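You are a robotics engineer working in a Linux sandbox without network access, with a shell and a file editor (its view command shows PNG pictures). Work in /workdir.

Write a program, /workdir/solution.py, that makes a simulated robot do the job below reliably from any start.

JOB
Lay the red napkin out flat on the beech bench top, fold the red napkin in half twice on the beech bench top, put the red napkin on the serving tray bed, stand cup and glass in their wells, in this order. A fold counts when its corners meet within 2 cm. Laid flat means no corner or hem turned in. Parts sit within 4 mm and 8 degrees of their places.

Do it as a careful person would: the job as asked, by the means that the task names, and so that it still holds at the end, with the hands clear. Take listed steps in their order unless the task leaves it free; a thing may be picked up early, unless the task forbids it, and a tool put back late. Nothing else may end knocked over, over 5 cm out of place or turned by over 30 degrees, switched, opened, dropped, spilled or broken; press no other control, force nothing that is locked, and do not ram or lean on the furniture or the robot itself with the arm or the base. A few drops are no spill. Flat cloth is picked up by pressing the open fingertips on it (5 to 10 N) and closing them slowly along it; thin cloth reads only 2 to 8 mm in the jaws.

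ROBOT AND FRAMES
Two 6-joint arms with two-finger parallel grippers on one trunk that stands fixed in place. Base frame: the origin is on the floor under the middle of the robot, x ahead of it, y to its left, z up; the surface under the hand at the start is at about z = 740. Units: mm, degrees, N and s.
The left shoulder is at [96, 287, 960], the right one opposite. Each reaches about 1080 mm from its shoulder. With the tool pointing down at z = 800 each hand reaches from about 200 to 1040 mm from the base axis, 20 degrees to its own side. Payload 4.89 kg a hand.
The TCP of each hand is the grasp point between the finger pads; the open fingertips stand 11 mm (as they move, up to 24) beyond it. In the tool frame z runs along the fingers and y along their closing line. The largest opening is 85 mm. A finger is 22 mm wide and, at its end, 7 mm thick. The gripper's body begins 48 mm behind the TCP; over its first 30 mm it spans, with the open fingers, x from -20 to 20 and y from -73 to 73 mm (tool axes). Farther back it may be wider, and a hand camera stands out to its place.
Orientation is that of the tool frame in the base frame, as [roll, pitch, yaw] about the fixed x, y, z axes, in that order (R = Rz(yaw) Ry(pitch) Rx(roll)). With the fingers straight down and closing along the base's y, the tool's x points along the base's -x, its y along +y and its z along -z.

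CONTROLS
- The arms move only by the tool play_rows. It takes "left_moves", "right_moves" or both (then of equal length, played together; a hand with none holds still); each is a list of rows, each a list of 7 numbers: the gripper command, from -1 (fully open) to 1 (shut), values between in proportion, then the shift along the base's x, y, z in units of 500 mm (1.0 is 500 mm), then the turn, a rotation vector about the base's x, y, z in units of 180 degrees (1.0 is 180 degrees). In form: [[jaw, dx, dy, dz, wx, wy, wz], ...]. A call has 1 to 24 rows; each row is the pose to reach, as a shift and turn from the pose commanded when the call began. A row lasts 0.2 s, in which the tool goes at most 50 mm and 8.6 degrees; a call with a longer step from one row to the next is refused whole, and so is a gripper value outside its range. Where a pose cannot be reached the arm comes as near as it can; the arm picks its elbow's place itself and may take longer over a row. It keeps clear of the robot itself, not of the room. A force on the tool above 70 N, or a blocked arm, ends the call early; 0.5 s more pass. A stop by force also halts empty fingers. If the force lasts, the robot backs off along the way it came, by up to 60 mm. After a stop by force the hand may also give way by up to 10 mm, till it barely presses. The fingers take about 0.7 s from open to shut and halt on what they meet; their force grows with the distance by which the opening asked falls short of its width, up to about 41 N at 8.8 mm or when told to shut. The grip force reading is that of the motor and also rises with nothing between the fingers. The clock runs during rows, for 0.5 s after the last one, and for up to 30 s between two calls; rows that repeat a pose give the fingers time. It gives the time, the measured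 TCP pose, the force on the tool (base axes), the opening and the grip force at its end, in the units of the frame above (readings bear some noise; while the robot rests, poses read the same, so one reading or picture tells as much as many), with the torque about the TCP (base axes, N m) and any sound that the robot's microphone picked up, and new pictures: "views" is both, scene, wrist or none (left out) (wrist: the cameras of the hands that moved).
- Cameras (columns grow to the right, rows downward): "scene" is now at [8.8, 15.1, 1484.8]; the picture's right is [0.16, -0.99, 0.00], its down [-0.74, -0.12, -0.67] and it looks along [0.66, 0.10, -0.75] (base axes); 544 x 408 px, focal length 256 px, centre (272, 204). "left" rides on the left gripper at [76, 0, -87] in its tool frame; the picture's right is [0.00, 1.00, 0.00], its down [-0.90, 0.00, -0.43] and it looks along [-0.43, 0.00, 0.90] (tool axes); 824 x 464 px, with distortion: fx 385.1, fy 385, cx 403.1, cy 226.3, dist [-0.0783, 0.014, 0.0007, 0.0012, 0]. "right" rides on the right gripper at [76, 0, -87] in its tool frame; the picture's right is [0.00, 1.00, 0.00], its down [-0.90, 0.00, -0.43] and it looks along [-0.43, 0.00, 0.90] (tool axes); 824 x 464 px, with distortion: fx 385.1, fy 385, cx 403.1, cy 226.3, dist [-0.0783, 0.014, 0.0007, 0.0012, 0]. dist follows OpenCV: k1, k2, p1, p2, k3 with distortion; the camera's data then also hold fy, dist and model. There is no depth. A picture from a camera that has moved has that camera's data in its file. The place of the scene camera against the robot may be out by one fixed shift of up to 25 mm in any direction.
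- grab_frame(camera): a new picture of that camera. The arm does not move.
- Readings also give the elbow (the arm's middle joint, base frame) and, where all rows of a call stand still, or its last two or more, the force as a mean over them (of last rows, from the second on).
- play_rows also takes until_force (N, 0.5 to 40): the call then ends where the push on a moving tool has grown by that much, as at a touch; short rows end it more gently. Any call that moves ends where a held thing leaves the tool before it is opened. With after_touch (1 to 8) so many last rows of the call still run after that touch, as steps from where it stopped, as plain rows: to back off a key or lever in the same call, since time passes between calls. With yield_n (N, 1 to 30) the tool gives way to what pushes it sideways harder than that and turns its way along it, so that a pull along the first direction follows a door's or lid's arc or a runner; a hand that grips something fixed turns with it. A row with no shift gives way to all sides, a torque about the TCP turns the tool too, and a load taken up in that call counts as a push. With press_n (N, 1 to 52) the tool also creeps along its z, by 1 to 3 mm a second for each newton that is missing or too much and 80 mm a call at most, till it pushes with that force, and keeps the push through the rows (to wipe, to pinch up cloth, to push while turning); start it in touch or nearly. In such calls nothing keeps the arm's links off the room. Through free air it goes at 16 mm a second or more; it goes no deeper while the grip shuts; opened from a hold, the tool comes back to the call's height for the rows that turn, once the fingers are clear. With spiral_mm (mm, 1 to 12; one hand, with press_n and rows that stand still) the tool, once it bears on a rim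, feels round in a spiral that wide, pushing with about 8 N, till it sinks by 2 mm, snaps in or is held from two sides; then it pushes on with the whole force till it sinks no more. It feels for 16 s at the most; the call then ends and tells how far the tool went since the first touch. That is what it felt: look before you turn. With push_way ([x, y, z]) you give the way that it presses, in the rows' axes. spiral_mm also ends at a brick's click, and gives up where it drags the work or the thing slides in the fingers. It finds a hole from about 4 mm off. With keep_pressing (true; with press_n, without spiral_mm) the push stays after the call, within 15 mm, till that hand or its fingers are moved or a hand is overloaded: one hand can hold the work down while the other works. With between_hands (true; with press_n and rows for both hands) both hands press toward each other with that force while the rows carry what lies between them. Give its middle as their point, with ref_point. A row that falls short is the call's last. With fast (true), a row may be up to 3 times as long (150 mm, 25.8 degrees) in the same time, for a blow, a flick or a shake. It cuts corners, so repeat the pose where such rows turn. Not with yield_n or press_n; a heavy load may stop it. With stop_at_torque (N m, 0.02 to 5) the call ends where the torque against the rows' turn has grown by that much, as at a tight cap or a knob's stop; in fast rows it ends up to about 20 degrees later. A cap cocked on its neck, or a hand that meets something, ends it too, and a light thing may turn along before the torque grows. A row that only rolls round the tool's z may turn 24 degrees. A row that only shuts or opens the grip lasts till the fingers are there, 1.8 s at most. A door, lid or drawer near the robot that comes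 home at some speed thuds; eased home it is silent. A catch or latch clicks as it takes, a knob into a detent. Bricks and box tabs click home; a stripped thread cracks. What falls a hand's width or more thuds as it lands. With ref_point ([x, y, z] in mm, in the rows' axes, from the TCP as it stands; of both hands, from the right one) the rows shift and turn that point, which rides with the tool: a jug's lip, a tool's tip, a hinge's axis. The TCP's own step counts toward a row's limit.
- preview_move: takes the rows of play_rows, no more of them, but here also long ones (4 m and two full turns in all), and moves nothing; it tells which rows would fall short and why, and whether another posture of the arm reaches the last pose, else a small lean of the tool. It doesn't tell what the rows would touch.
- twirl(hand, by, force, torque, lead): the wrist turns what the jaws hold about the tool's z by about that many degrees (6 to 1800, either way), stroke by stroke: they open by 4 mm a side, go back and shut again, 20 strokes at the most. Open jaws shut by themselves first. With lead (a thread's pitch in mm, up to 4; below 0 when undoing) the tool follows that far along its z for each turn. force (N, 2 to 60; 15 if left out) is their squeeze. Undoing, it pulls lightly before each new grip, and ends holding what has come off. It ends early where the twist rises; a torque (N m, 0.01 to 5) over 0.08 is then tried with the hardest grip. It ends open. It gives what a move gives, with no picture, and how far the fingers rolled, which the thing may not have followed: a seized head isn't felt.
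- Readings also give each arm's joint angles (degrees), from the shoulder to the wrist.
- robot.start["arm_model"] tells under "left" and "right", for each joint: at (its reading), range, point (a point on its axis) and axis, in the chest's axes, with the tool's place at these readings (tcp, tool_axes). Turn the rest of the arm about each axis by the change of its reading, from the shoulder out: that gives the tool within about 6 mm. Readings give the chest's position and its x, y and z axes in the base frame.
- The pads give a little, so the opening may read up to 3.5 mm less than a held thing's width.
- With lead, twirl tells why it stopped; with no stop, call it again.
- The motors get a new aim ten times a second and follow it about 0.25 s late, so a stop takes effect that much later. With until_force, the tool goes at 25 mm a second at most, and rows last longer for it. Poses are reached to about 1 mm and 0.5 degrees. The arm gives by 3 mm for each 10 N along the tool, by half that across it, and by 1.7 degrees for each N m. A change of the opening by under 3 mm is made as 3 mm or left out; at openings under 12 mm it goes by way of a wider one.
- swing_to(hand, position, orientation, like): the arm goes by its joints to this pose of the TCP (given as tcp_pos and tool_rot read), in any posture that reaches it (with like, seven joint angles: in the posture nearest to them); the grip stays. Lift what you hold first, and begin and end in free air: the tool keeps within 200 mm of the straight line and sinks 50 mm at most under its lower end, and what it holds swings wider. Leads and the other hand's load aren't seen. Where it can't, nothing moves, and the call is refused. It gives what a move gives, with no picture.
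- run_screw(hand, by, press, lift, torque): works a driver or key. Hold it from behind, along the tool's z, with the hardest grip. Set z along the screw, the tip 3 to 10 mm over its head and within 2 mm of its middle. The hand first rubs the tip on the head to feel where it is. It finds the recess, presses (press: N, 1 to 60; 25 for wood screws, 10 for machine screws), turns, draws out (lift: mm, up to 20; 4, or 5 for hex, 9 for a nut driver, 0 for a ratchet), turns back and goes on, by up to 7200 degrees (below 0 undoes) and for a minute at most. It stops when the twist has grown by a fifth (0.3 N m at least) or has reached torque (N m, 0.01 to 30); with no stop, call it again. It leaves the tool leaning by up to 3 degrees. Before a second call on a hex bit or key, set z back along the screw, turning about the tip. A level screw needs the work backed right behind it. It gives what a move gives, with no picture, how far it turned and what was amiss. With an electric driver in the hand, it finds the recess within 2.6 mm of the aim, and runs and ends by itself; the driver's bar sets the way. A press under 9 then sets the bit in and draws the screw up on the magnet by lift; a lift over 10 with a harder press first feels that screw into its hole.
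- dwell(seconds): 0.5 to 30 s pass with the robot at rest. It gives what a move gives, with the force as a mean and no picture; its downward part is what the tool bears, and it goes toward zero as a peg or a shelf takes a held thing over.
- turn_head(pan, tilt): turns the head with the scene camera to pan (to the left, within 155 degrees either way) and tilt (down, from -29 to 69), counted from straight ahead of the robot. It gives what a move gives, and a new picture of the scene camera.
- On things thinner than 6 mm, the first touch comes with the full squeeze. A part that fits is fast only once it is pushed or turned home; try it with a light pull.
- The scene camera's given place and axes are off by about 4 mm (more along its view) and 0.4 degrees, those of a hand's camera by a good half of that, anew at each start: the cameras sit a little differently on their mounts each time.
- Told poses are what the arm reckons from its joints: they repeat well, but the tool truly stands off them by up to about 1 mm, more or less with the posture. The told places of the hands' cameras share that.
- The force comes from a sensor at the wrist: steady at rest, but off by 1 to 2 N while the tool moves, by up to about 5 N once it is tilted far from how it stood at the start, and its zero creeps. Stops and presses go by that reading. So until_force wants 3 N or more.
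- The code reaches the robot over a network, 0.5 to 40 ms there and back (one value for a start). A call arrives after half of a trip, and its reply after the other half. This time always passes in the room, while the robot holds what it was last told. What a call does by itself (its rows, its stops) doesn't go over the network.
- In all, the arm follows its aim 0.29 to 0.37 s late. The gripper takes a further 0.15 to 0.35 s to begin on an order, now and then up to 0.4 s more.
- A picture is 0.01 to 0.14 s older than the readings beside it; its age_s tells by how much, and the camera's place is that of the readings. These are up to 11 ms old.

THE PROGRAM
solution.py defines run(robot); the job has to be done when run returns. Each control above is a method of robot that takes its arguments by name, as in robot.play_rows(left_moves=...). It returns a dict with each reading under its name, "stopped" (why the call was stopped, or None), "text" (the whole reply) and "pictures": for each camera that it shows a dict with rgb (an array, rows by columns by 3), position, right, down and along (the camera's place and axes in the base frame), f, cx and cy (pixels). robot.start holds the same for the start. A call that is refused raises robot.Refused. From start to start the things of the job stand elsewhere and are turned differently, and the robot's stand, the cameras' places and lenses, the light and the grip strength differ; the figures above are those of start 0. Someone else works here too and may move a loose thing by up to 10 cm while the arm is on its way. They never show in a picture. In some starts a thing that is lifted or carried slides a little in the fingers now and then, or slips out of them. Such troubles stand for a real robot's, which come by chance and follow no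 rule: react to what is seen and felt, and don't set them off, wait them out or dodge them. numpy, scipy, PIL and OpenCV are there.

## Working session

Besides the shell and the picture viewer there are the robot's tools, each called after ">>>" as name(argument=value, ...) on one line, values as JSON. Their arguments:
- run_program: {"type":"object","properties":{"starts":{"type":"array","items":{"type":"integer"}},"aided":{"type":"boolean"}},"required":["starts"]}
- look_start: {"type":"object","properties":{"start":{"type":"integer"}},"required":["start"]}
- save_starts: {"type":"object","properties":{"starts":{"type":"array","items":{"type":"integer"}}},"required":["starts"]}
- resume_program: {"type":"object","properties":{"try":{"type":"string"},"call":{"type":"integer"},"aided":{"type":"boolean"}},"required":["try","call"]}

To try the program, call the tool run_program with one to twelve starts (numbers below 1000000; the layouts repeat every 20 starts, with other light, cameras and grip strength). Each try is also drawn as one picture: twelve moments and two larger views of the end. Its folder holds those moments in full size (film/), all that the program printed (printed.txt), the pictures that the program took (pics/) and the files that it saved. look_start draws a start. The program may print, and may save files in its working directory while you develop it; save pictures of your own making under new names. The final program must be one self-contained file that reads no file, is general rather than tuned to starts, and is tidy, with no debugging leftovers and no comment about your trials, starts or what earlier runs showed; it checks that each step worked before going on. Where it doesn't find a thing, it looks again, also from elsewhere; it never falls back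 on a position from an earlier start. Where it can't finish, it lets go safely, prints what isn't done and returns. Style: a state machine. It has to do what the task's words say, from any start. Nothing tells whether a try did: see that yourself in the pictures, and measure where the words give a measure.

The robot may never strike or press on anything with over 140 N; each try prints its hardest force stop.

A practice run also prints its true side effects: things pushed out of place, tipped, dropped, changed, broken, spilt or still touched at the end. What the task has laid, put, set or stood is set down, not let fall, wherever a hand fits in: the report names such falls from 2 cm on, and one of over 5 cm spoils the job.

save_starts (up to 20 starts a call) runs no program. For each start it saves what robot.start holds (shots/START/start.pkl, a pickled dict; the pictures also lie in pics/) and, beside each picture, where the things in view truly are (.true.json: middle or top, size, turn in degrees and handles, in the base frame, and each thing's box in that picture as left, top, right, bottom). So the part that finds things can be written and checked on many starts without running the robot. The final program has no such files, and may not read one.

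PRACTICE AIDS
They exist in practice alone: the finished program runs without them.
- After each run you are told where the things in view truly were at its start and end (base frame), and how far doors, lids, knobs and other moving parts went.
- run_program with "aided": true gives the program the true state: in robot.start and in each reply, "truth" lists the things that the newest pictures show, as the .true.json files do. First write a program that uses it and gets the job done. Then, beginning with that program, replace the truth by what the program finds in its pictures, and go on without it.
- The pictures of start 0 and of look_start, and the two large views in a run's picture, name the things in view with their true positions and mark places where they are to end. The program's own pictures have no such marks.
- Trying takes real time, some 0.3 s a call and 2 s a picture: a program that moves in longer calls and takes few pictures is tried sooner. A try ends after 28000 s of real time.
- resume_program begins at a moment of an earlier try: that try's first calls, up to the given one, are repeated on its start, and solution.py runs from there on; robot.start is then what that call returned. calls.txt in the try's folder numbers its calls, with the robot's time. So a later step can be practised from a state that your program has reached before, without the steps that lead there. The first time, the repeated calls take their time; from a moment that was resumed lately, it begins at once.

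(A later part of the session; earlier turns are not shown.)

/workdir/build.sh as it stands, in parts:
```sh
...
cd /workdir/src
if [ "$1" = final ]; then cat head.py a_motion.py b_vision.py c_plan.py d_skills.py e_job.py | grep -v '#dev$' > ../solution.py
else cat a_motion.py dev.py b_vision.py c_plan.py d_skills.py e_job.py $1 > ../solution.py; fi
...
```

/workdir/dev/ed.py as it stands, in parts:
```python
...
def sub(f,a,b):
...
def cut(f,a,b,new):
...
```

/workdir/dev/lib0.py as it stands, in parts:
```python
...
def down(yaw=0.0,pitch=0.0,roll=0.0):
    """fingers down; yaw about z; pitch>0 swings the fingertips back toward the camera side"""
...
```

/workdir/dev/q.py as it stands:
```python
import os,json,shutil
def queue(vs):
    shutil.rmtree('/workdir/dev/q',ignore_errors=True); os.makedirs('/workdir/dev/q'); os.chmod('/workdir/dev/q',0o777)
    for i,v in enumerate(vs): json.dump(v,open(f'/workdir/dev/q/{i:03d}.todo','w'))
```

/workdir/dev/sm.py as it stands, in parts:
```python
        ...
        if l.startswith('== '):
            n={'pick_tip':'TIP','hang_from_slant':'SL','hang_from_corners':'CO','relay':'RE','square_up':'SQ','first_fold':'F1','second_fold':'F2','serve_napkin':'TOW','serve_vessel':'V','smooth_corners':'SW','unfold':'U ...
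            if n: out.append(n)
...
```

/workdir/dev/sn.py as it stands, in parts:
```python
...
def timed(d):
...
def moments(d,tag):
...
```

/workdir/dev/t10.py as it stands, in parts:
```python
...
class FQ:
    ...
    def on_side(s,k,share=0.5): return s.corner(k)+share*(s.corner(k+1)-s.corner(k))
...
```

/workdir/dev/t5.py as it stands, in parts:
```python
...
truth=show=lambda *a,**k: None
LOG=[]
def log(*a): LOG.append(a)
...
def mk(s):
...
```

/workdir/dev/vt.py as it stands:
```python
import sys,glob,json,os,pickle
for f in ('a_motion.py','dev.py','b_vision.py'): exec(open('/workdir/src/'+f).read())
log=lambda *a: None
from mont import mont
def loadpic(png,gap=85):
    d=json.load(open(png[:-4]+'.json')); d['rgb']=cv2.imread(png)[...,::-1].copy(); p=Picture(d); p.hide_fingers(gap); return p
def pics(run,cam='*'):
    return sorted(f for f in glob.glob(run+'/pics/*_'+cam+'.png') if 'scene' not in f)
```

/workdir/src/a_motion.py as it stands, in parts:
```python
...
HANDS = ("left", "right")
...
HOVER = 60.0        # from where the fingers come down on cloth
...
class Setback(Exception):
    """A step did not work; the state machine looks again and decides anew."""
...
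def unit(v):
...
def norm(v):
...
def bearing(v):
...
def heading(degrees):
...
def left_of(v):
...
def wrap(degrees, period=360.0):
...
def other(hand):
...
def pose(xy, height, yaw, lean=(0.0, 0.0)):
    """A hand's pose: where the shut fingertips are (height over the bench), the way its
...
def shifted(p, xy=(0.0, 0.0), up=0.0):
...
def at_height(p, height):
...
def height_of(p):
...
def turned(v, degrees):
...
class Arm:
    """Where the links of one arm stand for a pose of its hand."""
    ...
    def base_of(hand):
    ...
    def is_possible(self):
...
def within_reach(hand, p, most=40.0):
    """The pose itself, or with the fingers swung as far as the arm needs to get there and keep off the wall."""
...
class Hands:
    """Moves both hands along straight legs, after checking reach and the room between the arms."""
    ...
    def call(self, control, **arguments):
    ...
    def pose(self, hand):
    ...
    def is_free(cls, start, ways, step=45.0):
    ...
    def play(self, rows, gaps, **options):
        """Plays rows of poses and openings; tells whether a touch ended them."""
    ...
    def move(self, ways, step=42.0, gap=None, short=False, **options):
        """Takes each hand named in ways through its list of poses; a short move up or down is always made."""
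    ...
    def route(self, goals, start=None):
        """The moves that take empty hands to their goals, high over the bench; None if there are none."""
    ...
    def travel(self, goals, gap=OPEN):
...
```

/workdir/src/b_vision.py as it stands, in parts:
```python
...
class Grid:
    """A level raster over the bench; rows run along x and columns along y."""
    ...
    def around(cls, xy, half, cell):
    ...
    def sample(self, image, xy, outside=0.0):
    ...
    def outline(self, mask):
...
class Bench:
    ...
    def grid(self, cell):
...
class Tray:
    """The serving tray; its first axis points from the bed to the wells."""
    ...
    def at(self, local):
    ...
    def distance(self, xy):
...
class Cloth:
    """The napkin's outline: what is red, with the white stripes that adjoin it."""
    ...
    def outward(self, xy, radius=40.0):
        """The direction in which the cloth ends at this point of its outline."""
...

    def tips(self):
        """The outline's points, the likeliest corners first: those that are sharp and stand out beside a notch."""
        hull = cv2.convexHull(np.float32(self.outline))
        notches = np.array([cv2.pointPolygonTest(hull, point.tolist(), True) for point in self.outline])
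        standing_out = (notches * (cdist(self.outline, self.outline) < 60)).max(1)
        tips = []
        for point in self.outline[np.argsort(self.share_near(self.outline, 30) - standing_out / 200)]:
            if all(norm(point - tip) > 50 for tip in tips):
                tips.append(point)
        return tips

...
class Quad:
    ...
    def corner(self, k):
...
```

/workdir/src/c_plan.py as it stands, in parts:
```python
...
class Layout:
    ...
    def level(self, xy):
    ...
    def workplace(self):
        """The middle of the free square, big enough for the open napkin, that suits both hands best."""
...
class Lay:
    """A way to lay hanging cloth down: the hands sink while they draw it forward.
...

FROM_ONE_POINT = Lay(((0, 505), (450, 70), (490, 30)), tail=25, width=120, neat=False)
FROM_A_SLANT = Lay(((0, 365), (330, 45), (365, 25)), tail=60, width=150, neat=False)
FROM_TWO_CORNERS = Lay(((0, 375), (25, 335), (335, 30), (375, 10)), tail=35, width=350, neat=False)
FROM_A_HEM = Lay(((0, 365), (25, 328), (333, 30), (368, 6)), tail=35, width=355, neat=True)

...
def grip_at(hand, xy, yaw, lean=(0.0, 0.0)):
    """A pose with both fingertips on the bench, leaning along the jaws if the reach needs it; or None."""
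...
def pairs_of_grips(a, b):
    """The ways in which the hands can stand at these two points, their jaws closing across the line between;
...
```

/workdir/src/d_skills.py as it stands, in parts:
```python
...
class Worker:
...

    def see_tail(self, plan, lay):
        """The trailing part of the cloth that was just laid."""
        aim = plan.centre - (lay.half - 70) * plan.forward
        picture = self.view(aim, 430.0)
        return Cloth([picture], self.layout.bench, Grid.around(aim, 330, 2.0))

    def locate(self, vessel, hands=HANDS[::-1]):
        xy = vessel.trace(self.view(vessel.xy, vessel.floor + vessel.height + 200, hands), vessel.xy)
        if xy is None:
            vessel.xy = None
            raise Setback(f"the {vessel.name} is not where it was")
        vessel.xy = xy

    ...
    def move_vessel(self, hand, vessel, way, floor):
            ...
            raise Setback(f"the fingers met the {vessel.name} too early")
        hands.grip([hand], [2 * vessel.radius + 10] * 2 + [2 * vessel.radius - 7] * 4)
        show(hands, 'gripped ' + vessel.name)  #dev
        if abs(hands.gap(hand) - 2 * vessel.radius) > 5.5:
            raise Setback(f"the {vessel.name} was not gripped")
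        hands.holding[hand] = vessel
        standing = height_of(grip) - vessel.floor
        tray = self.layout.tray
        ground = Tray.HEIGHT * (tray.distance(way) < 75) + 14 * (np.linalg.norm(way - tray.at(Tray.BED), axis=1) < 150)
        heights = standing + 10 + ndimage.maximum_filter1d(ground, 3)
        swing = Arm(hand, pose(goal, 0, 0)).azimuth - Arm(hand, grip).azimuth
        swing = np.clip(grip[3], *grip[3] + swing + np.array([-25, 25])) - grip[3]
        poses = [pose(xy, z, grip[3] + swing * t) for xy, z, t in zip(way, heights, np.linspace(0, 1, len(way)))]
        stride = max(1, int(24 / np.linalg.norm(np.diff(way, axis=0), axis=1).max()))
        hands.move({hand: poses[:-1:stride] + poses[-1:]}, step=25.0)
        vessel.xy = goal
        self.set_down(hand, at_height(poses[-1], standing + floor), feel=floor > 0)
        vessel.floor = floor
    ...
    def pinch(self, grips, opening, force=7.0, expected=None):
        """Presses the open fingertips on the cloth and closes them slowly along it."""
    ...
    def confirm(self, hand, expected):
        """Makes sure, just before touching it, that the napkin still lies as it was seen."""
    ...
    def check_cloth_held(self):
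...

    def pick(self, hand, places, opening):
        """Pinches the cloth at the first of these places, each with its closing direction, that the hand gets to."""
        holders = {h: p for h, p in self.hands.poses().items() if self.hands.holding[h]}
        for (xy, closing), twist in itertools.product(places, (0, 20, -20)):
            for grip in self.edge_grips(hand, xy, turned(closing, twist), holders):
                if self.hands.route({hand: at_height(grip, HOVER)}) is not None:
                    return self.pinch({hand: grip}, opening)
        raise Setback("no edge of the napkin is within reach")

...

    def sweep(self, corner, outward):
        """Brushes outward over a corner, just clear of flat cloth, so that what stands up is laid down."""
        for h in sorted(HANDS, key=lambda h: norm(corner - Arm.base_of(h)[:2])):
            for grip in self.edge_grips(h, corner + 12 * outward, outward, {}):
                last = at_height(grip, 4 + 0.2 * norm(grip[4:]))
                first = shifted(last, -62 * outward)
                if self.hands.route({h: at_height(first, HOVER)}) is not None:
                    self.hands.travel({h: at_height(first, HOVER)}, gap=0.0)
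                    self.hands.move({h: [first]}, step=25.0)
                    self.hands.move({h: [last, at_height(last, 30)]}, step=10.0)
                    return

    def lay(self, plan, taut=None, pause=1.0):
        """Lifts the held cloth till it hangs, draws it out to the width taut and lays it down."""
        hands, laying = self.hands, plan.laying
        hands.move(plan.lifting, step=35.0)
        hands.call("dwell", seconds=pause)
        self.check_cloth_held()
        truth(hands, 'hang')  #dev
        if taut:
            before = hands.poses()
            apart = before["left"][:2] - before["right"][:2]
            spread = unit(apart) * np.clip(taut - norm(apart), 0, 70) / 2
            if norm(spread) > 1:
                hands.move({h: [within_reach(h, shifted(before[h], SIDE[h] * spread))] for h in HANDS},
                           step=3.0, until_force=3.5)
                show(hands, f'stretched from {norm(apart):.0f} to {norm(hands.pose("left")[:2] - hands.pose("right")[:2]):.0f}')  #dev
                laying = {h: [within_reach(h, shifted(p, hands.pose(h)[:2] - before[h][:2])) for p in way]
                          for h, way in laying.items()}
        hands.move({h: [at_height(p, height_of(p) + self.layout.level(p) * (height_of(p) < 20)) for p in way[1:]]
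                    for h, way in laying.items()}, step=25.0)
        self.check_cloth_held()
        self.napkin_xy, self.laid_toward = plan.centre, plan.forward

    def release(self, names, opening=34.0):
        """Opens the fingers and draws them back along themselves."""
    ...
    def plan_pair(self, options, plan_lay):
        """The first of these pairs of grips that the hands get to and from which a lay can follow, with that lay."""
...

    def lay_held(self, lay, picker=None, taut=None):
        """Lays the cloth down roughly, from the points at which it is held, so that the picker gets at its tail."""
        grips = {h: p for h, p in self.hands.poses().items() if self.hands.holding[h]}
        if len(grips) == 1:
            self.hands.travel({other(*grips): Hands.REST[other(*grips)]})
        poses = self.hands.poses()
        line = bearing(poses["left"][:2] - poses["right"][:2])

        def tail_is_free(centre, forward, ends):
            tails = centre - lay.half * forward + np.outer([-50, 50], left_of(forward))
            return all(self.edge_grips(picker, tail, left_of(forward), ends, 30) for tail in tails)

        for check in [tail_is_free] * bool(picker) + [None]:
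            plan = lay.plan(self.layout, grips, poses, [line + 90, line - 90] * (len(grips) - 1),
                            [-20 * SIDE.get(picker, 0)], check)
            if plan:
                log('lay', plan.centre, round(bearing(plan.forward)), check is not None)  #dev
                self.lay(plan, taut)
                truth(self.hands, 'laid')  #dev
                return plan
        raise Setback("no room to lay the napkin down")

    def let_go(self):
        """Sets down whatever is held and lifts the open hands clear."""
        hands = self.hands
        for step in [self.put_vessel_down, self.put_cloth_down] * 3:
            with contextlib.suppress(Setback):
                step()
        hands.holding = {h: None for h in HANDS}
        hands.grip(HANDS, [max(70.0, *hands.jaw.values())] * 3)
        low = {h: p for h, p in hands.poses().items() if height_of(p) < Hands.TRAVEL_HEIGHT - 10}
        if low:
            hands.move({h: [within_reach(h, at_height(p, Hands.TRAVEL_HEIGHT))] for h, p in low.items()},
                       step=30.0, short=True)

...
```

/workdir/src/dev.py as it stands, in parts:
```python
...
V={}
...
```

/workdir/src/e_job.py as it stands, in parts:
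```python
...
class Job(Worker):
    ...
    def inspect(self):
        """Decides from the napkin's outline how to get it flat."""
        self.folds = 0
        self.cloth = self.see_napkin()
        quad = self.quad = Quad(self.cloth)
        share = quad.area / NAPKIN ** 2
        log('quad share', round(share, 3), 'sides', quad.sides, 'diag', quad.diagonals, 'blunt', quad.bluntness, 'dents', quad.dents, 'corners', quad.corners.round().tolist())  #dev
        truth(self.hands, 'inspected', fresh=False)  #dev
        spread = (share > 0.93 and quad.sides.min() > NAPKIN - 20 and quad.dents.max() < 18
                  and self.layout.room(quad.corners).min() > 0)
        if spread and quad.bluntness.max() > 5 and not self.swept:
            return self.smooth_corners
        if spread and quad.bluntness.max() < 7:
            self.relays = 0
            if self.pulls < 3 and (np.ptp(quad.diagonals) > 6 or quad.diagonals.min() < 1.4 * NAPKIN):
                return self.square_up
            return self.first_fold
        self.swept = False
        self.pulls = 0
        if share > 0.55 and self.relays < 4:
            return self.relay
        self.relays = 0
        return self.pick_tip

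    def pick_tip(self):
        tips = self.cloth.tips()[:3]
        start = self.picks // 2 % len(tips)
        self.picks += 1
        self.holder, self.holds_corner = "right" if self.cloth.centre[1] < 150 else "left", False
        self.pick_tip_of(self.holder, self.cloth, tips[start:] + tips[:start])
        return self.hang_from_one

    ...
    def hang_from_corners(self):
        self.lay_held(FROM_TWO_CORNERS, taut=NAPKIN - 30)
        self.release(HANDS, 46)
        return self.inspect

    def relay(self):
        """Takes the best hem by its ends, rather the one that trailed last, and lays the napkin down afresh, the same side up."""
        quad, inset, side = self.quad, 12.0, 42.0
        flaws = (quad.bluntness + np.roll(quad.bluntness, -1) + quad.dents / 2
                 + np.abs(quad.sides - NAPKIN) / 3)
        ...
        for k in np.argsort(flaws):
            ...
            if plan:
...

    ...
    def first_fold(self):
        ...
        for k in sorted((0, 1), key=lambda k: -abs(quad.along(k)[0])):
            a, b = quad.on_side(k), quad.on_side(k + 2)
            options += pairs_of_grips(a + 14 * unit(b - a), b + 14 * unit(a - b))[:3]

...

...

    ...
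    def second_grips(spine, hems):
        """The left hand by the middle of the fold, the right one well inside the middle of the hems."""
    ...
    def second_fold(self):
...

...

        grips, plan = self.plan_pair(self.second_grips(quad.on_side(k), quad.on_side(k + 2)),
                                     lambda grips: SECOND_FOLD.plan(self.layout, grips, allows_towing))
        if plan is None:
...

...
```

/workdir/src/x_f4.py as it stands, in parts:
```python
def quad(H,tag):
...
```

View /workdir/dev/m.png

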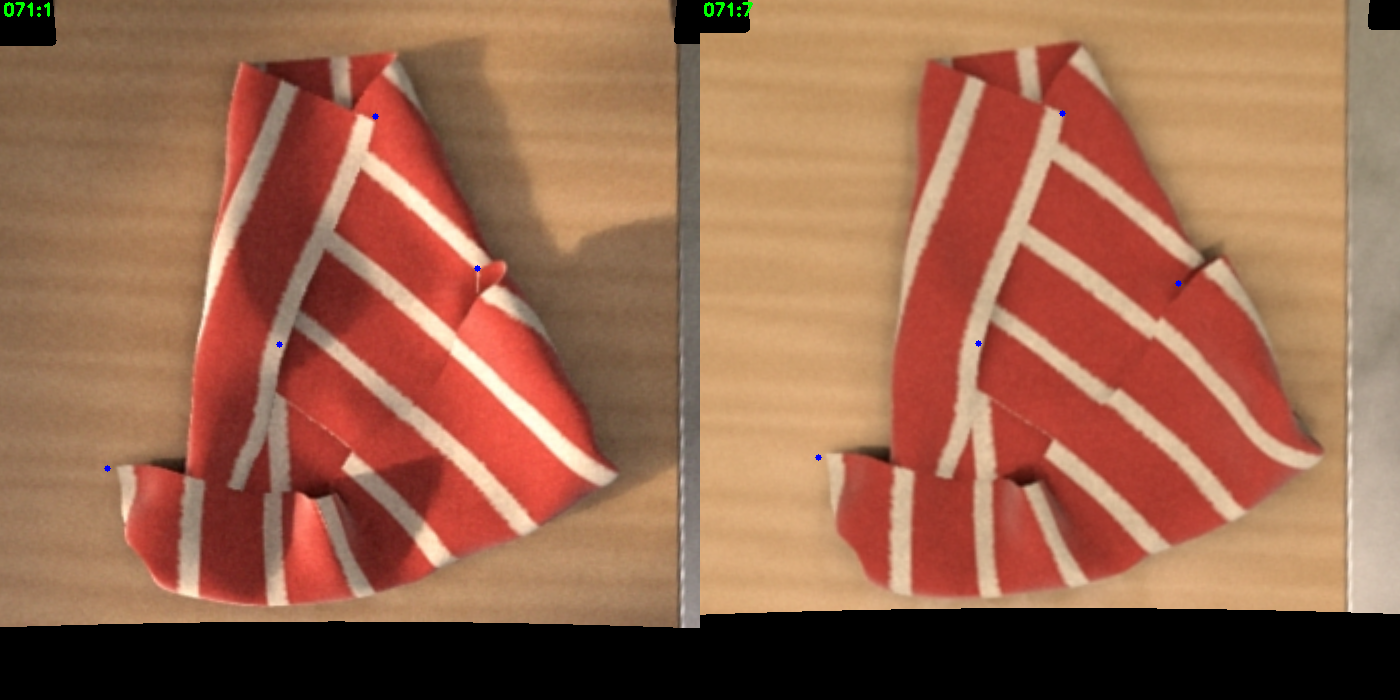

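```bash
cd /workdir; rm -rf src_bak2; cp -r src src_bak2; cd dev; cat ed.py; cat > /tmp/e1.py <<'E'
from ed import *
# planning
cut('c_plan.py','FROM_ONE_POINT = ','FROM_A_HEM = ','FROM_A_HEAP = Lay(((0, 400), (30, 345), (350, 30), (400, 10)), tail=45, width=330, neat=False)\n')
# skills
cut('d_skills.py','    def see_tail(','    def locate(self','')
cut('d_skills.py','    def pick(self, hand','    def sweep(','''    def slide(self, spot, shift, turn, level=0.0, expected=None):
        """Presses the open fingertips lightly on the cloth at this spot, and shifts and turns it with them."""
        hands, options = self.hands, []
        for h, yaw in itertools.product(HANDS, np.arange(-180, 180, 15)):
            grip = grip_at(h, spot, yaw)
            if grip is not None:
                way = [within_reach(h, pose(spot + share * shift, 0, grip[3] + part * turn))
                       for share, part in ((0.5, 0.0), (1.0, 1.0))]
                if all(Arm(h, p).is_possible() for p in way):
                    cost = 20 * sum(norm(p[4:]) for p in [grip] + way) + abs(grip[3] + turn / 2 - Arm(h, grip).azimuth)
                    options.append((cost + norm(spot - Arm.base_of(h)[:2]) / 5, h, grip, way))
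        for _, h, grip, way in sorted(options, key=lambda option: option[0]):
            goals = {h: at_height(grip, HOVER), other(h): Hands.REST[other(h)]}
            if hands.route(goals) is not None and hands.is_free(goals, {h: [grip] + way}):
                break
        else:
            raise Setback("the napkin is out of reach")
        hands.travel(goals, gap=64.0)
        self.confirm(h, expected)
        hands.move({h: [at_height(grip, level + 4)]}, step=25.0)
        hands.grip([h], [64.0] * 5, press_n=4)
        pressed = height_of(hands.pose(h))
        hands.move({h: [at_height(p, pressed) for p in way]}, step=20.0, press_n=4)
        hands.move({h: [at_height(hands.pose(h), HOVER)]}, short=True)
        self.napkin_xy = spot + shift + turned(self.napkin_xy - spot, turn)

''')
cut('d_skills.py','    def lay_held(','    def let_go(','''    def shake(self):
        """Shakes the hanging cloth, so that what is folded into it falls out."""
        poses = self.hands.poses()
        ahead = left_of(unit(poses["right"][:2] - poses["left"][:2]))
        beats = V.get('beats', [(0, 70), (0, -10), (0, 70), (0, -10), (0, 70), (0, 0), (0, 0)])
        self.hands.play({h: [shifted(p, s * ahead, z) for s, z in beats] for h, p in poses.items()},
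                        {h: [0.0] * len(beats) for h in HANDS}, fast=True)

''')
sub('d_skills.py','''    def lay(self, plan, taut=None, pause=1.0):''','''    def lay(self, plan, taut=None, shaken=False):''')
sub('d_skills.py','''        hands.call("dwell", seconds=pause)
        self.check_cloth_held()
        truth(hands, 'hang')  #dev
''','''        hands.call("dwell", seconds=1.0)
        self.check_cloth_held()
        truth(hands, 'hang')  #dev
''')
sub('d_skills.py','np.clip(taut - norm(apart), 0, 70)','np.clip(taut - norm(apart), 0, 130)')
sub('d_skills.py','''        hands.move({h: [at_height(p, height_of(p) + self.layout.level(p) * (height''','''        if shaken:
            self.shake()
            hands.call("dwell", seconds=1.0)
            truth(hands, 'shaken')  #dev
        hands.move({h: [at_height(p, height_of(p) + self.layout.level(p) * (height''')
sub('d_skills.py','''        ground = Tray.HEIGHT * (tray.distance(way) < 75) + 14 * (np.linalg.norm(way - tray.at(Tray.BED), axis=1) < 150)
''','''        ground = (Tray.HEIGHT + 12) * (tray.distance(way) < 160)
''')
# job
cut('e_job.py','    def pick_tip(self)','    def relay(self)','''    def heap_ends(self):
        oc = self.heap[:, :2]; e1 = unit(oc[3] - oc[0]); e2 = left_of(e1)  #dev
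        names = dict(O=(0, 0), FL=(203, 68), FR=(251, 10), R=(150, -204), LL=(-32, -51))  #dev
        ends = []  #dev
        for n in V['first']:  #dev
            q = oc[0] + names[n][0] * e1 + names[n][1] * e2; o = self.cloth.outline; o = o[np.linalg.norm(o - q, axis=1) < 40]  #dev
            ends.append(o[np.argmax(o @ unit(q - self.cloth.centre))])  #dev
        return ends  #dev

    def open_heap(self):
        """Lifts the heap by the ends of one of its sides, shakes it out and lays it down."""
        cloth = self.cloth
        if self.picks == 0: a, b = self.heap_ends()  #dev
        else:  #dev
            a, b = max(((self.quad.tips[k], self.quad.tips[(k + 1) % 4]) for k in range(4)), key=lambda e: min(norm(e[0] - e[1]), 330) + 100 * unit((e[0] + e[1]) / 2 - cloth.centre) @ -self.laid_toward)  #dev
        along = unit(b - a)
        inward = left_of(along) * np.sign(left_of(along) @ (cloth.centre - a))
        points = [cloth.border(end + way * 24 * along, inward) + 13 * inward for end, way in ((a, 1), (b, -1))]
        if self.picks == 0 and V['first'][0] == 'O': points[0] = a - 18 * cloth.outward(a)  #dev
        if self.picks == 0 and V['first'][0] == 'LL': points[0] = a - 15 * cloth.outward(a) + 8 * along  #dev
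        upright = [grips for grips in pairs_of_grips(*points) if max(norm(p[4:]) for p in grips.values()) < 9]
        grips, plan = self.plan_pair(upright[:4], lambda grips: FROM_A_HEAP.plan(
            self.layout, grips, grips, [bearing(inward), bearing(-inward)], [0, 180]))
        if plan is None:
            spot = cloth.centre + 30 * unit(self.layout.workplace() - cloth.centre)
            self.slide(spot, self.layout.workplace() - cloth.centre, wrap(90 - bearing(along), 180), expected=cloth)
            return self.inspect
        log('heap ends', a, b, plan.centre, bearing(plan.forward), bearing(-inward))  #dev
        self.pinch(grips, 42, expected=cloth)
        self.picks += 1
        self.lay(plan, taut=V.get('taut') if self.picks == 1 else None, shaken=V.get('shake'))
        self.release(HANDS, 46)
        return self.inspect

''')
sub('e_job.py',"        truth(self.hands, 'inspected', fresh=False)  #dev","        self.heap = truth(self.hands, 'inspected', fresh=False)  #dev")
sub('e_job.py','''        self.relays = 0
        return self.pick_tip
''','''        self.relays = 0
        return self.open_heap
''')
sub('e_job.py','''                return self.inspect
        return self.pick_tip
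''','''                return self.inspect
        return self.open_heap
''')
sub('e_job.py','''            a, b = quad.on_side(k), quad.on_side(k + 2)
            options''','''            a, b = quad.on_side(k), quad.on_side(k + 2)
            options''')
sub('e_job.py','''        grips, plan = self.plan_pair(self.second_grips(quad.on_side(k), quad.on_side(k + 2)),
''','''        across, middle = left_of(unit(quad.along(k) - quad.along(k + 2))), (quad.corner(k + 2) + quad.corner(k + 3)) / 2
        spine, hems = (self.cloth.border(middle, way * across) for way in (1, -1))
        log('F2 line', spine, hems, bearing(quad.along(k)), bearing(-quad.along(k + 2)))  #dev
        grips, plan = self.plan_pair(self.second_grips(spine, hems),
''')
sub('b_vision.py','''    def tips(self):''','''    def border(self, xy, inward):
        """Where the line through xy in this direction first meets the cloth, as the mean over a finger's width."""
        line = xy + np.arange(-250, 250, 0.5)[:, None] * inward
        lines = line + np.arange(-10, 11, 2.5)[:, None, None] * left_of(inward)
        inside = self.grid.sample(np.float32(self.mask), lines) > 0.5
        firsts = inside.argmax(1)[inside.any(1)]
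        return line[int(np.median(firsts))] if len(firsts) else xy

    def tips(self):''')
E
PYTHONPATH=. python3 /tmp/e1.py; cd ..; ./build.sh; cd dev; sed -i "s/'pick_tip':'TIP'/'open_heap':'HEAP'/" sm.py; cat t10.py | head -60
```

```text
import os
os.chdir('/workdir/src')
def sub(f,a,b):
    s=open(f).read(); assert s.count(a)==1,(f,a,s.count(a)); open(f,'w').write(s.replace(a,b))
def cut(f,a,b,new):
    s=open(f).read(); i=s.index(a); j=s.index(b,i) if b else len(s); open(f,'w').write(s[:i]+new+s[j:])
# kinematic mock of relay, both folds and the tow
from t5 import *
class FQ:
    def __init__(s,c,a,b,yaw):
        s.corners=np.array([c+turned(np.array(v)*(a,b)/2.,yaw) for v in ((1,-1),(1,1),(-1,1),(-1,-1))]); s.tips=s.corners; s.centre=np.array(c,float)
        s.sides=np.array([b,a,b,a],float); s.bluntness=np.zeros(4); s.dents=np.zeros(4); s.diagonals=np.array([490.,500])
    corner=Quad.corner; along=Quad.along
    def on_side(s,k,share=0.5): return s.corner(k)+share*(s.corner(k+1)-s.corner(k))
if __name__=='__main__':
  for s in map(int,sys.argv[1:]):
    t0=time.time(); J,th=mk(s); out=[s,J.layout.bench.low,J.layout.workplace()]; H=J.hands; J.locate_tray=lambda: None
    try:
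        H.travel(Hands.REST)
        J.quad=FQ(J.layout.workplace(),350,350,0); J.laid_toward=heading(0); st=J.relay(); out+=['RE',st.__name__,J.napkin_xy,round(bearing(J.laid_toward))]
        J.quad=FQ(J.napkin_xy,350,350,bearing(J.laid_toward)); st=J.first_fold(); out+=['F1',st.__name__[:5],J.napkin_xy]
        J.quad=FQ(J.napkin_xy,172,352,0); J.second_fold(); out+=['F2',J.napkin_xy,[round(norm(p[4:])) for p in LOG[-1][2].values()]]
        J.quad=FQ(J.napkin_xy,175,175,0); J.serve_napkin(); out+=['tow']
    except Setback as e: out+=['SETBACK',e]
    print(*out,'t',round(H.reading['time_s']),'cpu',round(time.time()-t0,1),flush=True)
```

```bash
cd /workdir/dev; cat t5.py | cut -c1-220
```

```text
# kinematic mock: tests planning of the rough lays, views and parking in all layouts
from t4 import *
for f in ('d_skills.py','e_job.py'): exec(open('/workdir/src/'+f).read())
import vt
truth=show=lambda *a,**k: None
LOG=[]
def log(*a): LOG.append(a)
class Mock:
    class Refused(Exception): pass
    def __init__(s):
        s.state={'time_s':0.}
        for h,p in (('left',[653.4,440.3,1040.]),('right',[551.3,-101.3,1076.9])):
            s.state.update({h+'_tcp_pos':np.array(p),h+'_tool_rot':[180.,0,180.],h+'_finger_gap':85.,h+'_force':[0,0,0]})
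        s.start=dict(s.state)
    def play_rows(s,**k):
        for h in HANDS:
            if h+'_moves' in k:
                r=np.array(k[h+'_moves']); n=len(r)
                st=np.linalg.norm(np.diff(np.vstack([np.zeros(3),r[:,1:4]]),axis=0),axis=1).max()*500
                if st>50: raise s.Refused(f'step {st}')
                r=r[-1]
                s.state[h+'_tcp_pos']=s.state[h+'_tcp_pos']+r[1:4]*500
                R=Rotation.from_rotvec(r[4:]*np.pi)*Rotation.from_euler('xyz',s.state[h+'_tool_rot'],degrees=True)
                s.state[h+'_tool_rot']=R.as_euler('xyz',degrees=True); s.state[h+'_finger_gap']=max(2.,(1-r[0])*42.5)
        s.state['time_s']+=0.2*n+0.5
        return dict(s.state,stopped=None)
    def dwell(s,seconds): return dict(s.state,stopped=None)
Job.pick_edge=lambda s,h,c,pts,i: s.pick(h,[(pts[0]-i*c.o,left_of(c.o) if i==18 else c.o)],40)
class FakeCloth:
    def __init__(s,o): s.o=o
    def outward(s,p): return s.o
def mk(s):
    L,th=layout_of(s); J=Job(Mock()); J.layout=L; Arm.walls=L.bench.high; J.hands.picture=lambda h:(h,J.hands.pose(h)); J.confirm=lambda *a:None
    return J,th
if __name__=='__main__':
  for s in map(int,sys.argv[1:]):
    t0=time.time(); J,th=mk(s); out=[s]; H=J.hands
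    try:
        tip=np.array(th['red napkin']['own_corners'][0][:2]); J.holder='right'
        J.pick_edge('right',FakeCloth(heading(120)),[tip],18)
        for k in range(2):
            pk=other(J.holder); pl=J.lay_held(FROM_ONE_POINT,pk); out+=['|',desc(pl),LOG[-1][-1]]
            aim=pl.centre-(FROM_ONE_POINT.half-70)*pl.forward; h,p=J.view(aim,430.); out+=['v',round(norm(p[4:]))]
            tail=pl.centre-(FROM_ONE_POINT.half-20)*pl.forward
            if k==0 or s%2:
                J.pick_edge(pk,FakeCloth(-pl.forward),[tail],18); J.release([J.holder]); J.holder=pk
            if k==1 and s%2:
                pk=other(J.holder); pl=J.lay_held(FROM_ONE_POINT,pk); tail=pl.centre-(FROM_ONE_POINT.half-20)*pl.forward
        sd=left_of(pl.forward); 
        J.pick_edge(pk,FakeCloth(sd),[tail+100*pl.forward+45*sd],12)
        pl=J.lay_held(FROM_A_SLANT,pk); out+=['| slant',desc(pl),LOG[-1][-1]]; J.release([pk])
        aim=pl.centre-(FROM_A_SLANT.half-70)*pl.forward; h,p=J.view(aim,430.); out+=['v',round(norm(p[4:]))]
        J.pick_edge(pk,FakeCloth(-pl.forward),[pl.centre-(FROM_A_SLANT.half-30)*pl.forward],18)
        pl=J.lay_held(FROM_TWO_CORNERS,taut=320); out+=['| two',desc(pl)]
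    except Setback as e: out+=['SETBACK',e]
    print(*out,'t',round(H.reading['time_s']),'cpu',round(time.time()-t0,1),flush=True)
```

```bash
cd /workdir/dev; cat > t11.py <<'E'
# kinematic mock of open_heap with the heap seen in run 071
from t5 import *
import sn,copy
def moved(c,spot,shift,turn):
    n=copy.copy(c); g=Grid.around(c.centre+shift,260,1.5); P=g.points()-spot-shift
    R=np.array([heading(turn),heading(turn+90)]); src=P@R.T+spot
    n.mask=c.grid.sample(np.float32(c.mask),src)>0.5; n.grid=g; n.outline=g.outline(n.mask); n.centre=g.points()[n.mask].mean(0); return n
for s in map(int,sys.argv[2:]):
    J,th=mk(s); H=J.hands; d=f'/workdir/runs/071_start{s}'; t0,t1,oc=sn.moments(d,'inspected')[0]
    P=[loadpic(f) for t,f in sn.timed(d) if t0-6<t<=t1+0.05 and 'scene' not in f][-2:]
    V['first']=sys.argv[1].split(','); J.heap=oc.astype(float); out=[s]; t=time.time()
    try:
        J.cloth=Cloth(P,J.layout.bench,Grid.around(oc[:,:2].mean(0),260,1.5)); J.napkin_xy=J.cloth.centre
        real=J.slide
        def slide(spot,shift,turn,**k):
            real(spot,shift,turn); out.extend(['slid',shift.round(),round(turn)]); J.cloth=moved(J.cloth,spot,shift,turn)
            J.heap[:,:2]=[spot+shift+turned(q-spot,turn) for q in J.heap[:,:2]]
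        J.slide=slide
        for _ in range(3):
            J.open_heap()
            if J.picks: out+=[np.round(x) for x in [l for l in LOG if l[0]=='heap ends'][-1][1:]]; break
    except Setback as e: out+=['SETBACK',e]
    print(*out,'t',round(H.reading['time_s']),'cpu',round(time.time()-t,1),flush=True)
E
(python3 t11.py O,FL 1 2 3 4 5 6 > o1.txt 2>&1 &  python3 t11.py FR,R 7 8 9 10 11 > o2.txt 2>&1; wait); cat o1.txt o2.txt
```

```text
1 [ 595. -116.] [ 840. -176.] [ 595. -125.] 0.0 76.0 t 23 cpu 1.0
2 slid [-187.  109.] -57 [706.  84.] [ 705. -152.] [665.  -5.] 0.0 -0.0 t 29 cpu 1.1
3 [716. -98.] [ 941. -157.] [ 595. -105.] 0.0 75.0 t 23 cpu 0.9
4 SETBACK the napkin is not in view t 0 cpu 0.0
5 [695. -90.] [ 923. -138.] [615. -25.] 0.0 78.0 t 23 cpu 0.8
6 [ 667. -184.] [ 914. -229.] [595.  -5.] 0.0 80.0 t 23 cpu 0.9
7 slid [-119.  146.] 60 [692. 156.] [695. -92.] [595.  -5.] 0.0 1.0 t 28 cpu 1.2
8 slid [-116.   71.] 51 [ 690. -112.] [ 684. -360.] [ 595. -265.] 0.0 -1.0 t 29 cpu 1.2
9 slid [-131.  228.] 59 [696. 150.] [696. -97.] [595.  -5.] 0.0 0.0 t 29 cpu 1.1
10 SETBACK the napkin is not in view t 0 cpu 0.0
11 slid [-103.  163.] 61 [698.  25.] [ 698. -222.] [ 595. -135.] 0.0 0.0 t 29 cpu 1.2
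```

```bash
cd /workdir/dev; python3 -c "
from q import queue
b={'limit':400,'setbacks':4,'stop':'serve_napkin'}
A={'first':['O','FL'],'taut':335}; B={'first':['LL','FL']}; C={'first':['FR','R']}; D={'first':['R','LL']}; S={'shake':1}
queue([{**b,**x} for x in (A,{**B,**S},{**C,**S},{**D,**S},{**A,**S},B,C,D,A,{**B,**S},{**C,**S},{'first':['O','FL'],'shake':1})])"
```

```text
(no output)
```

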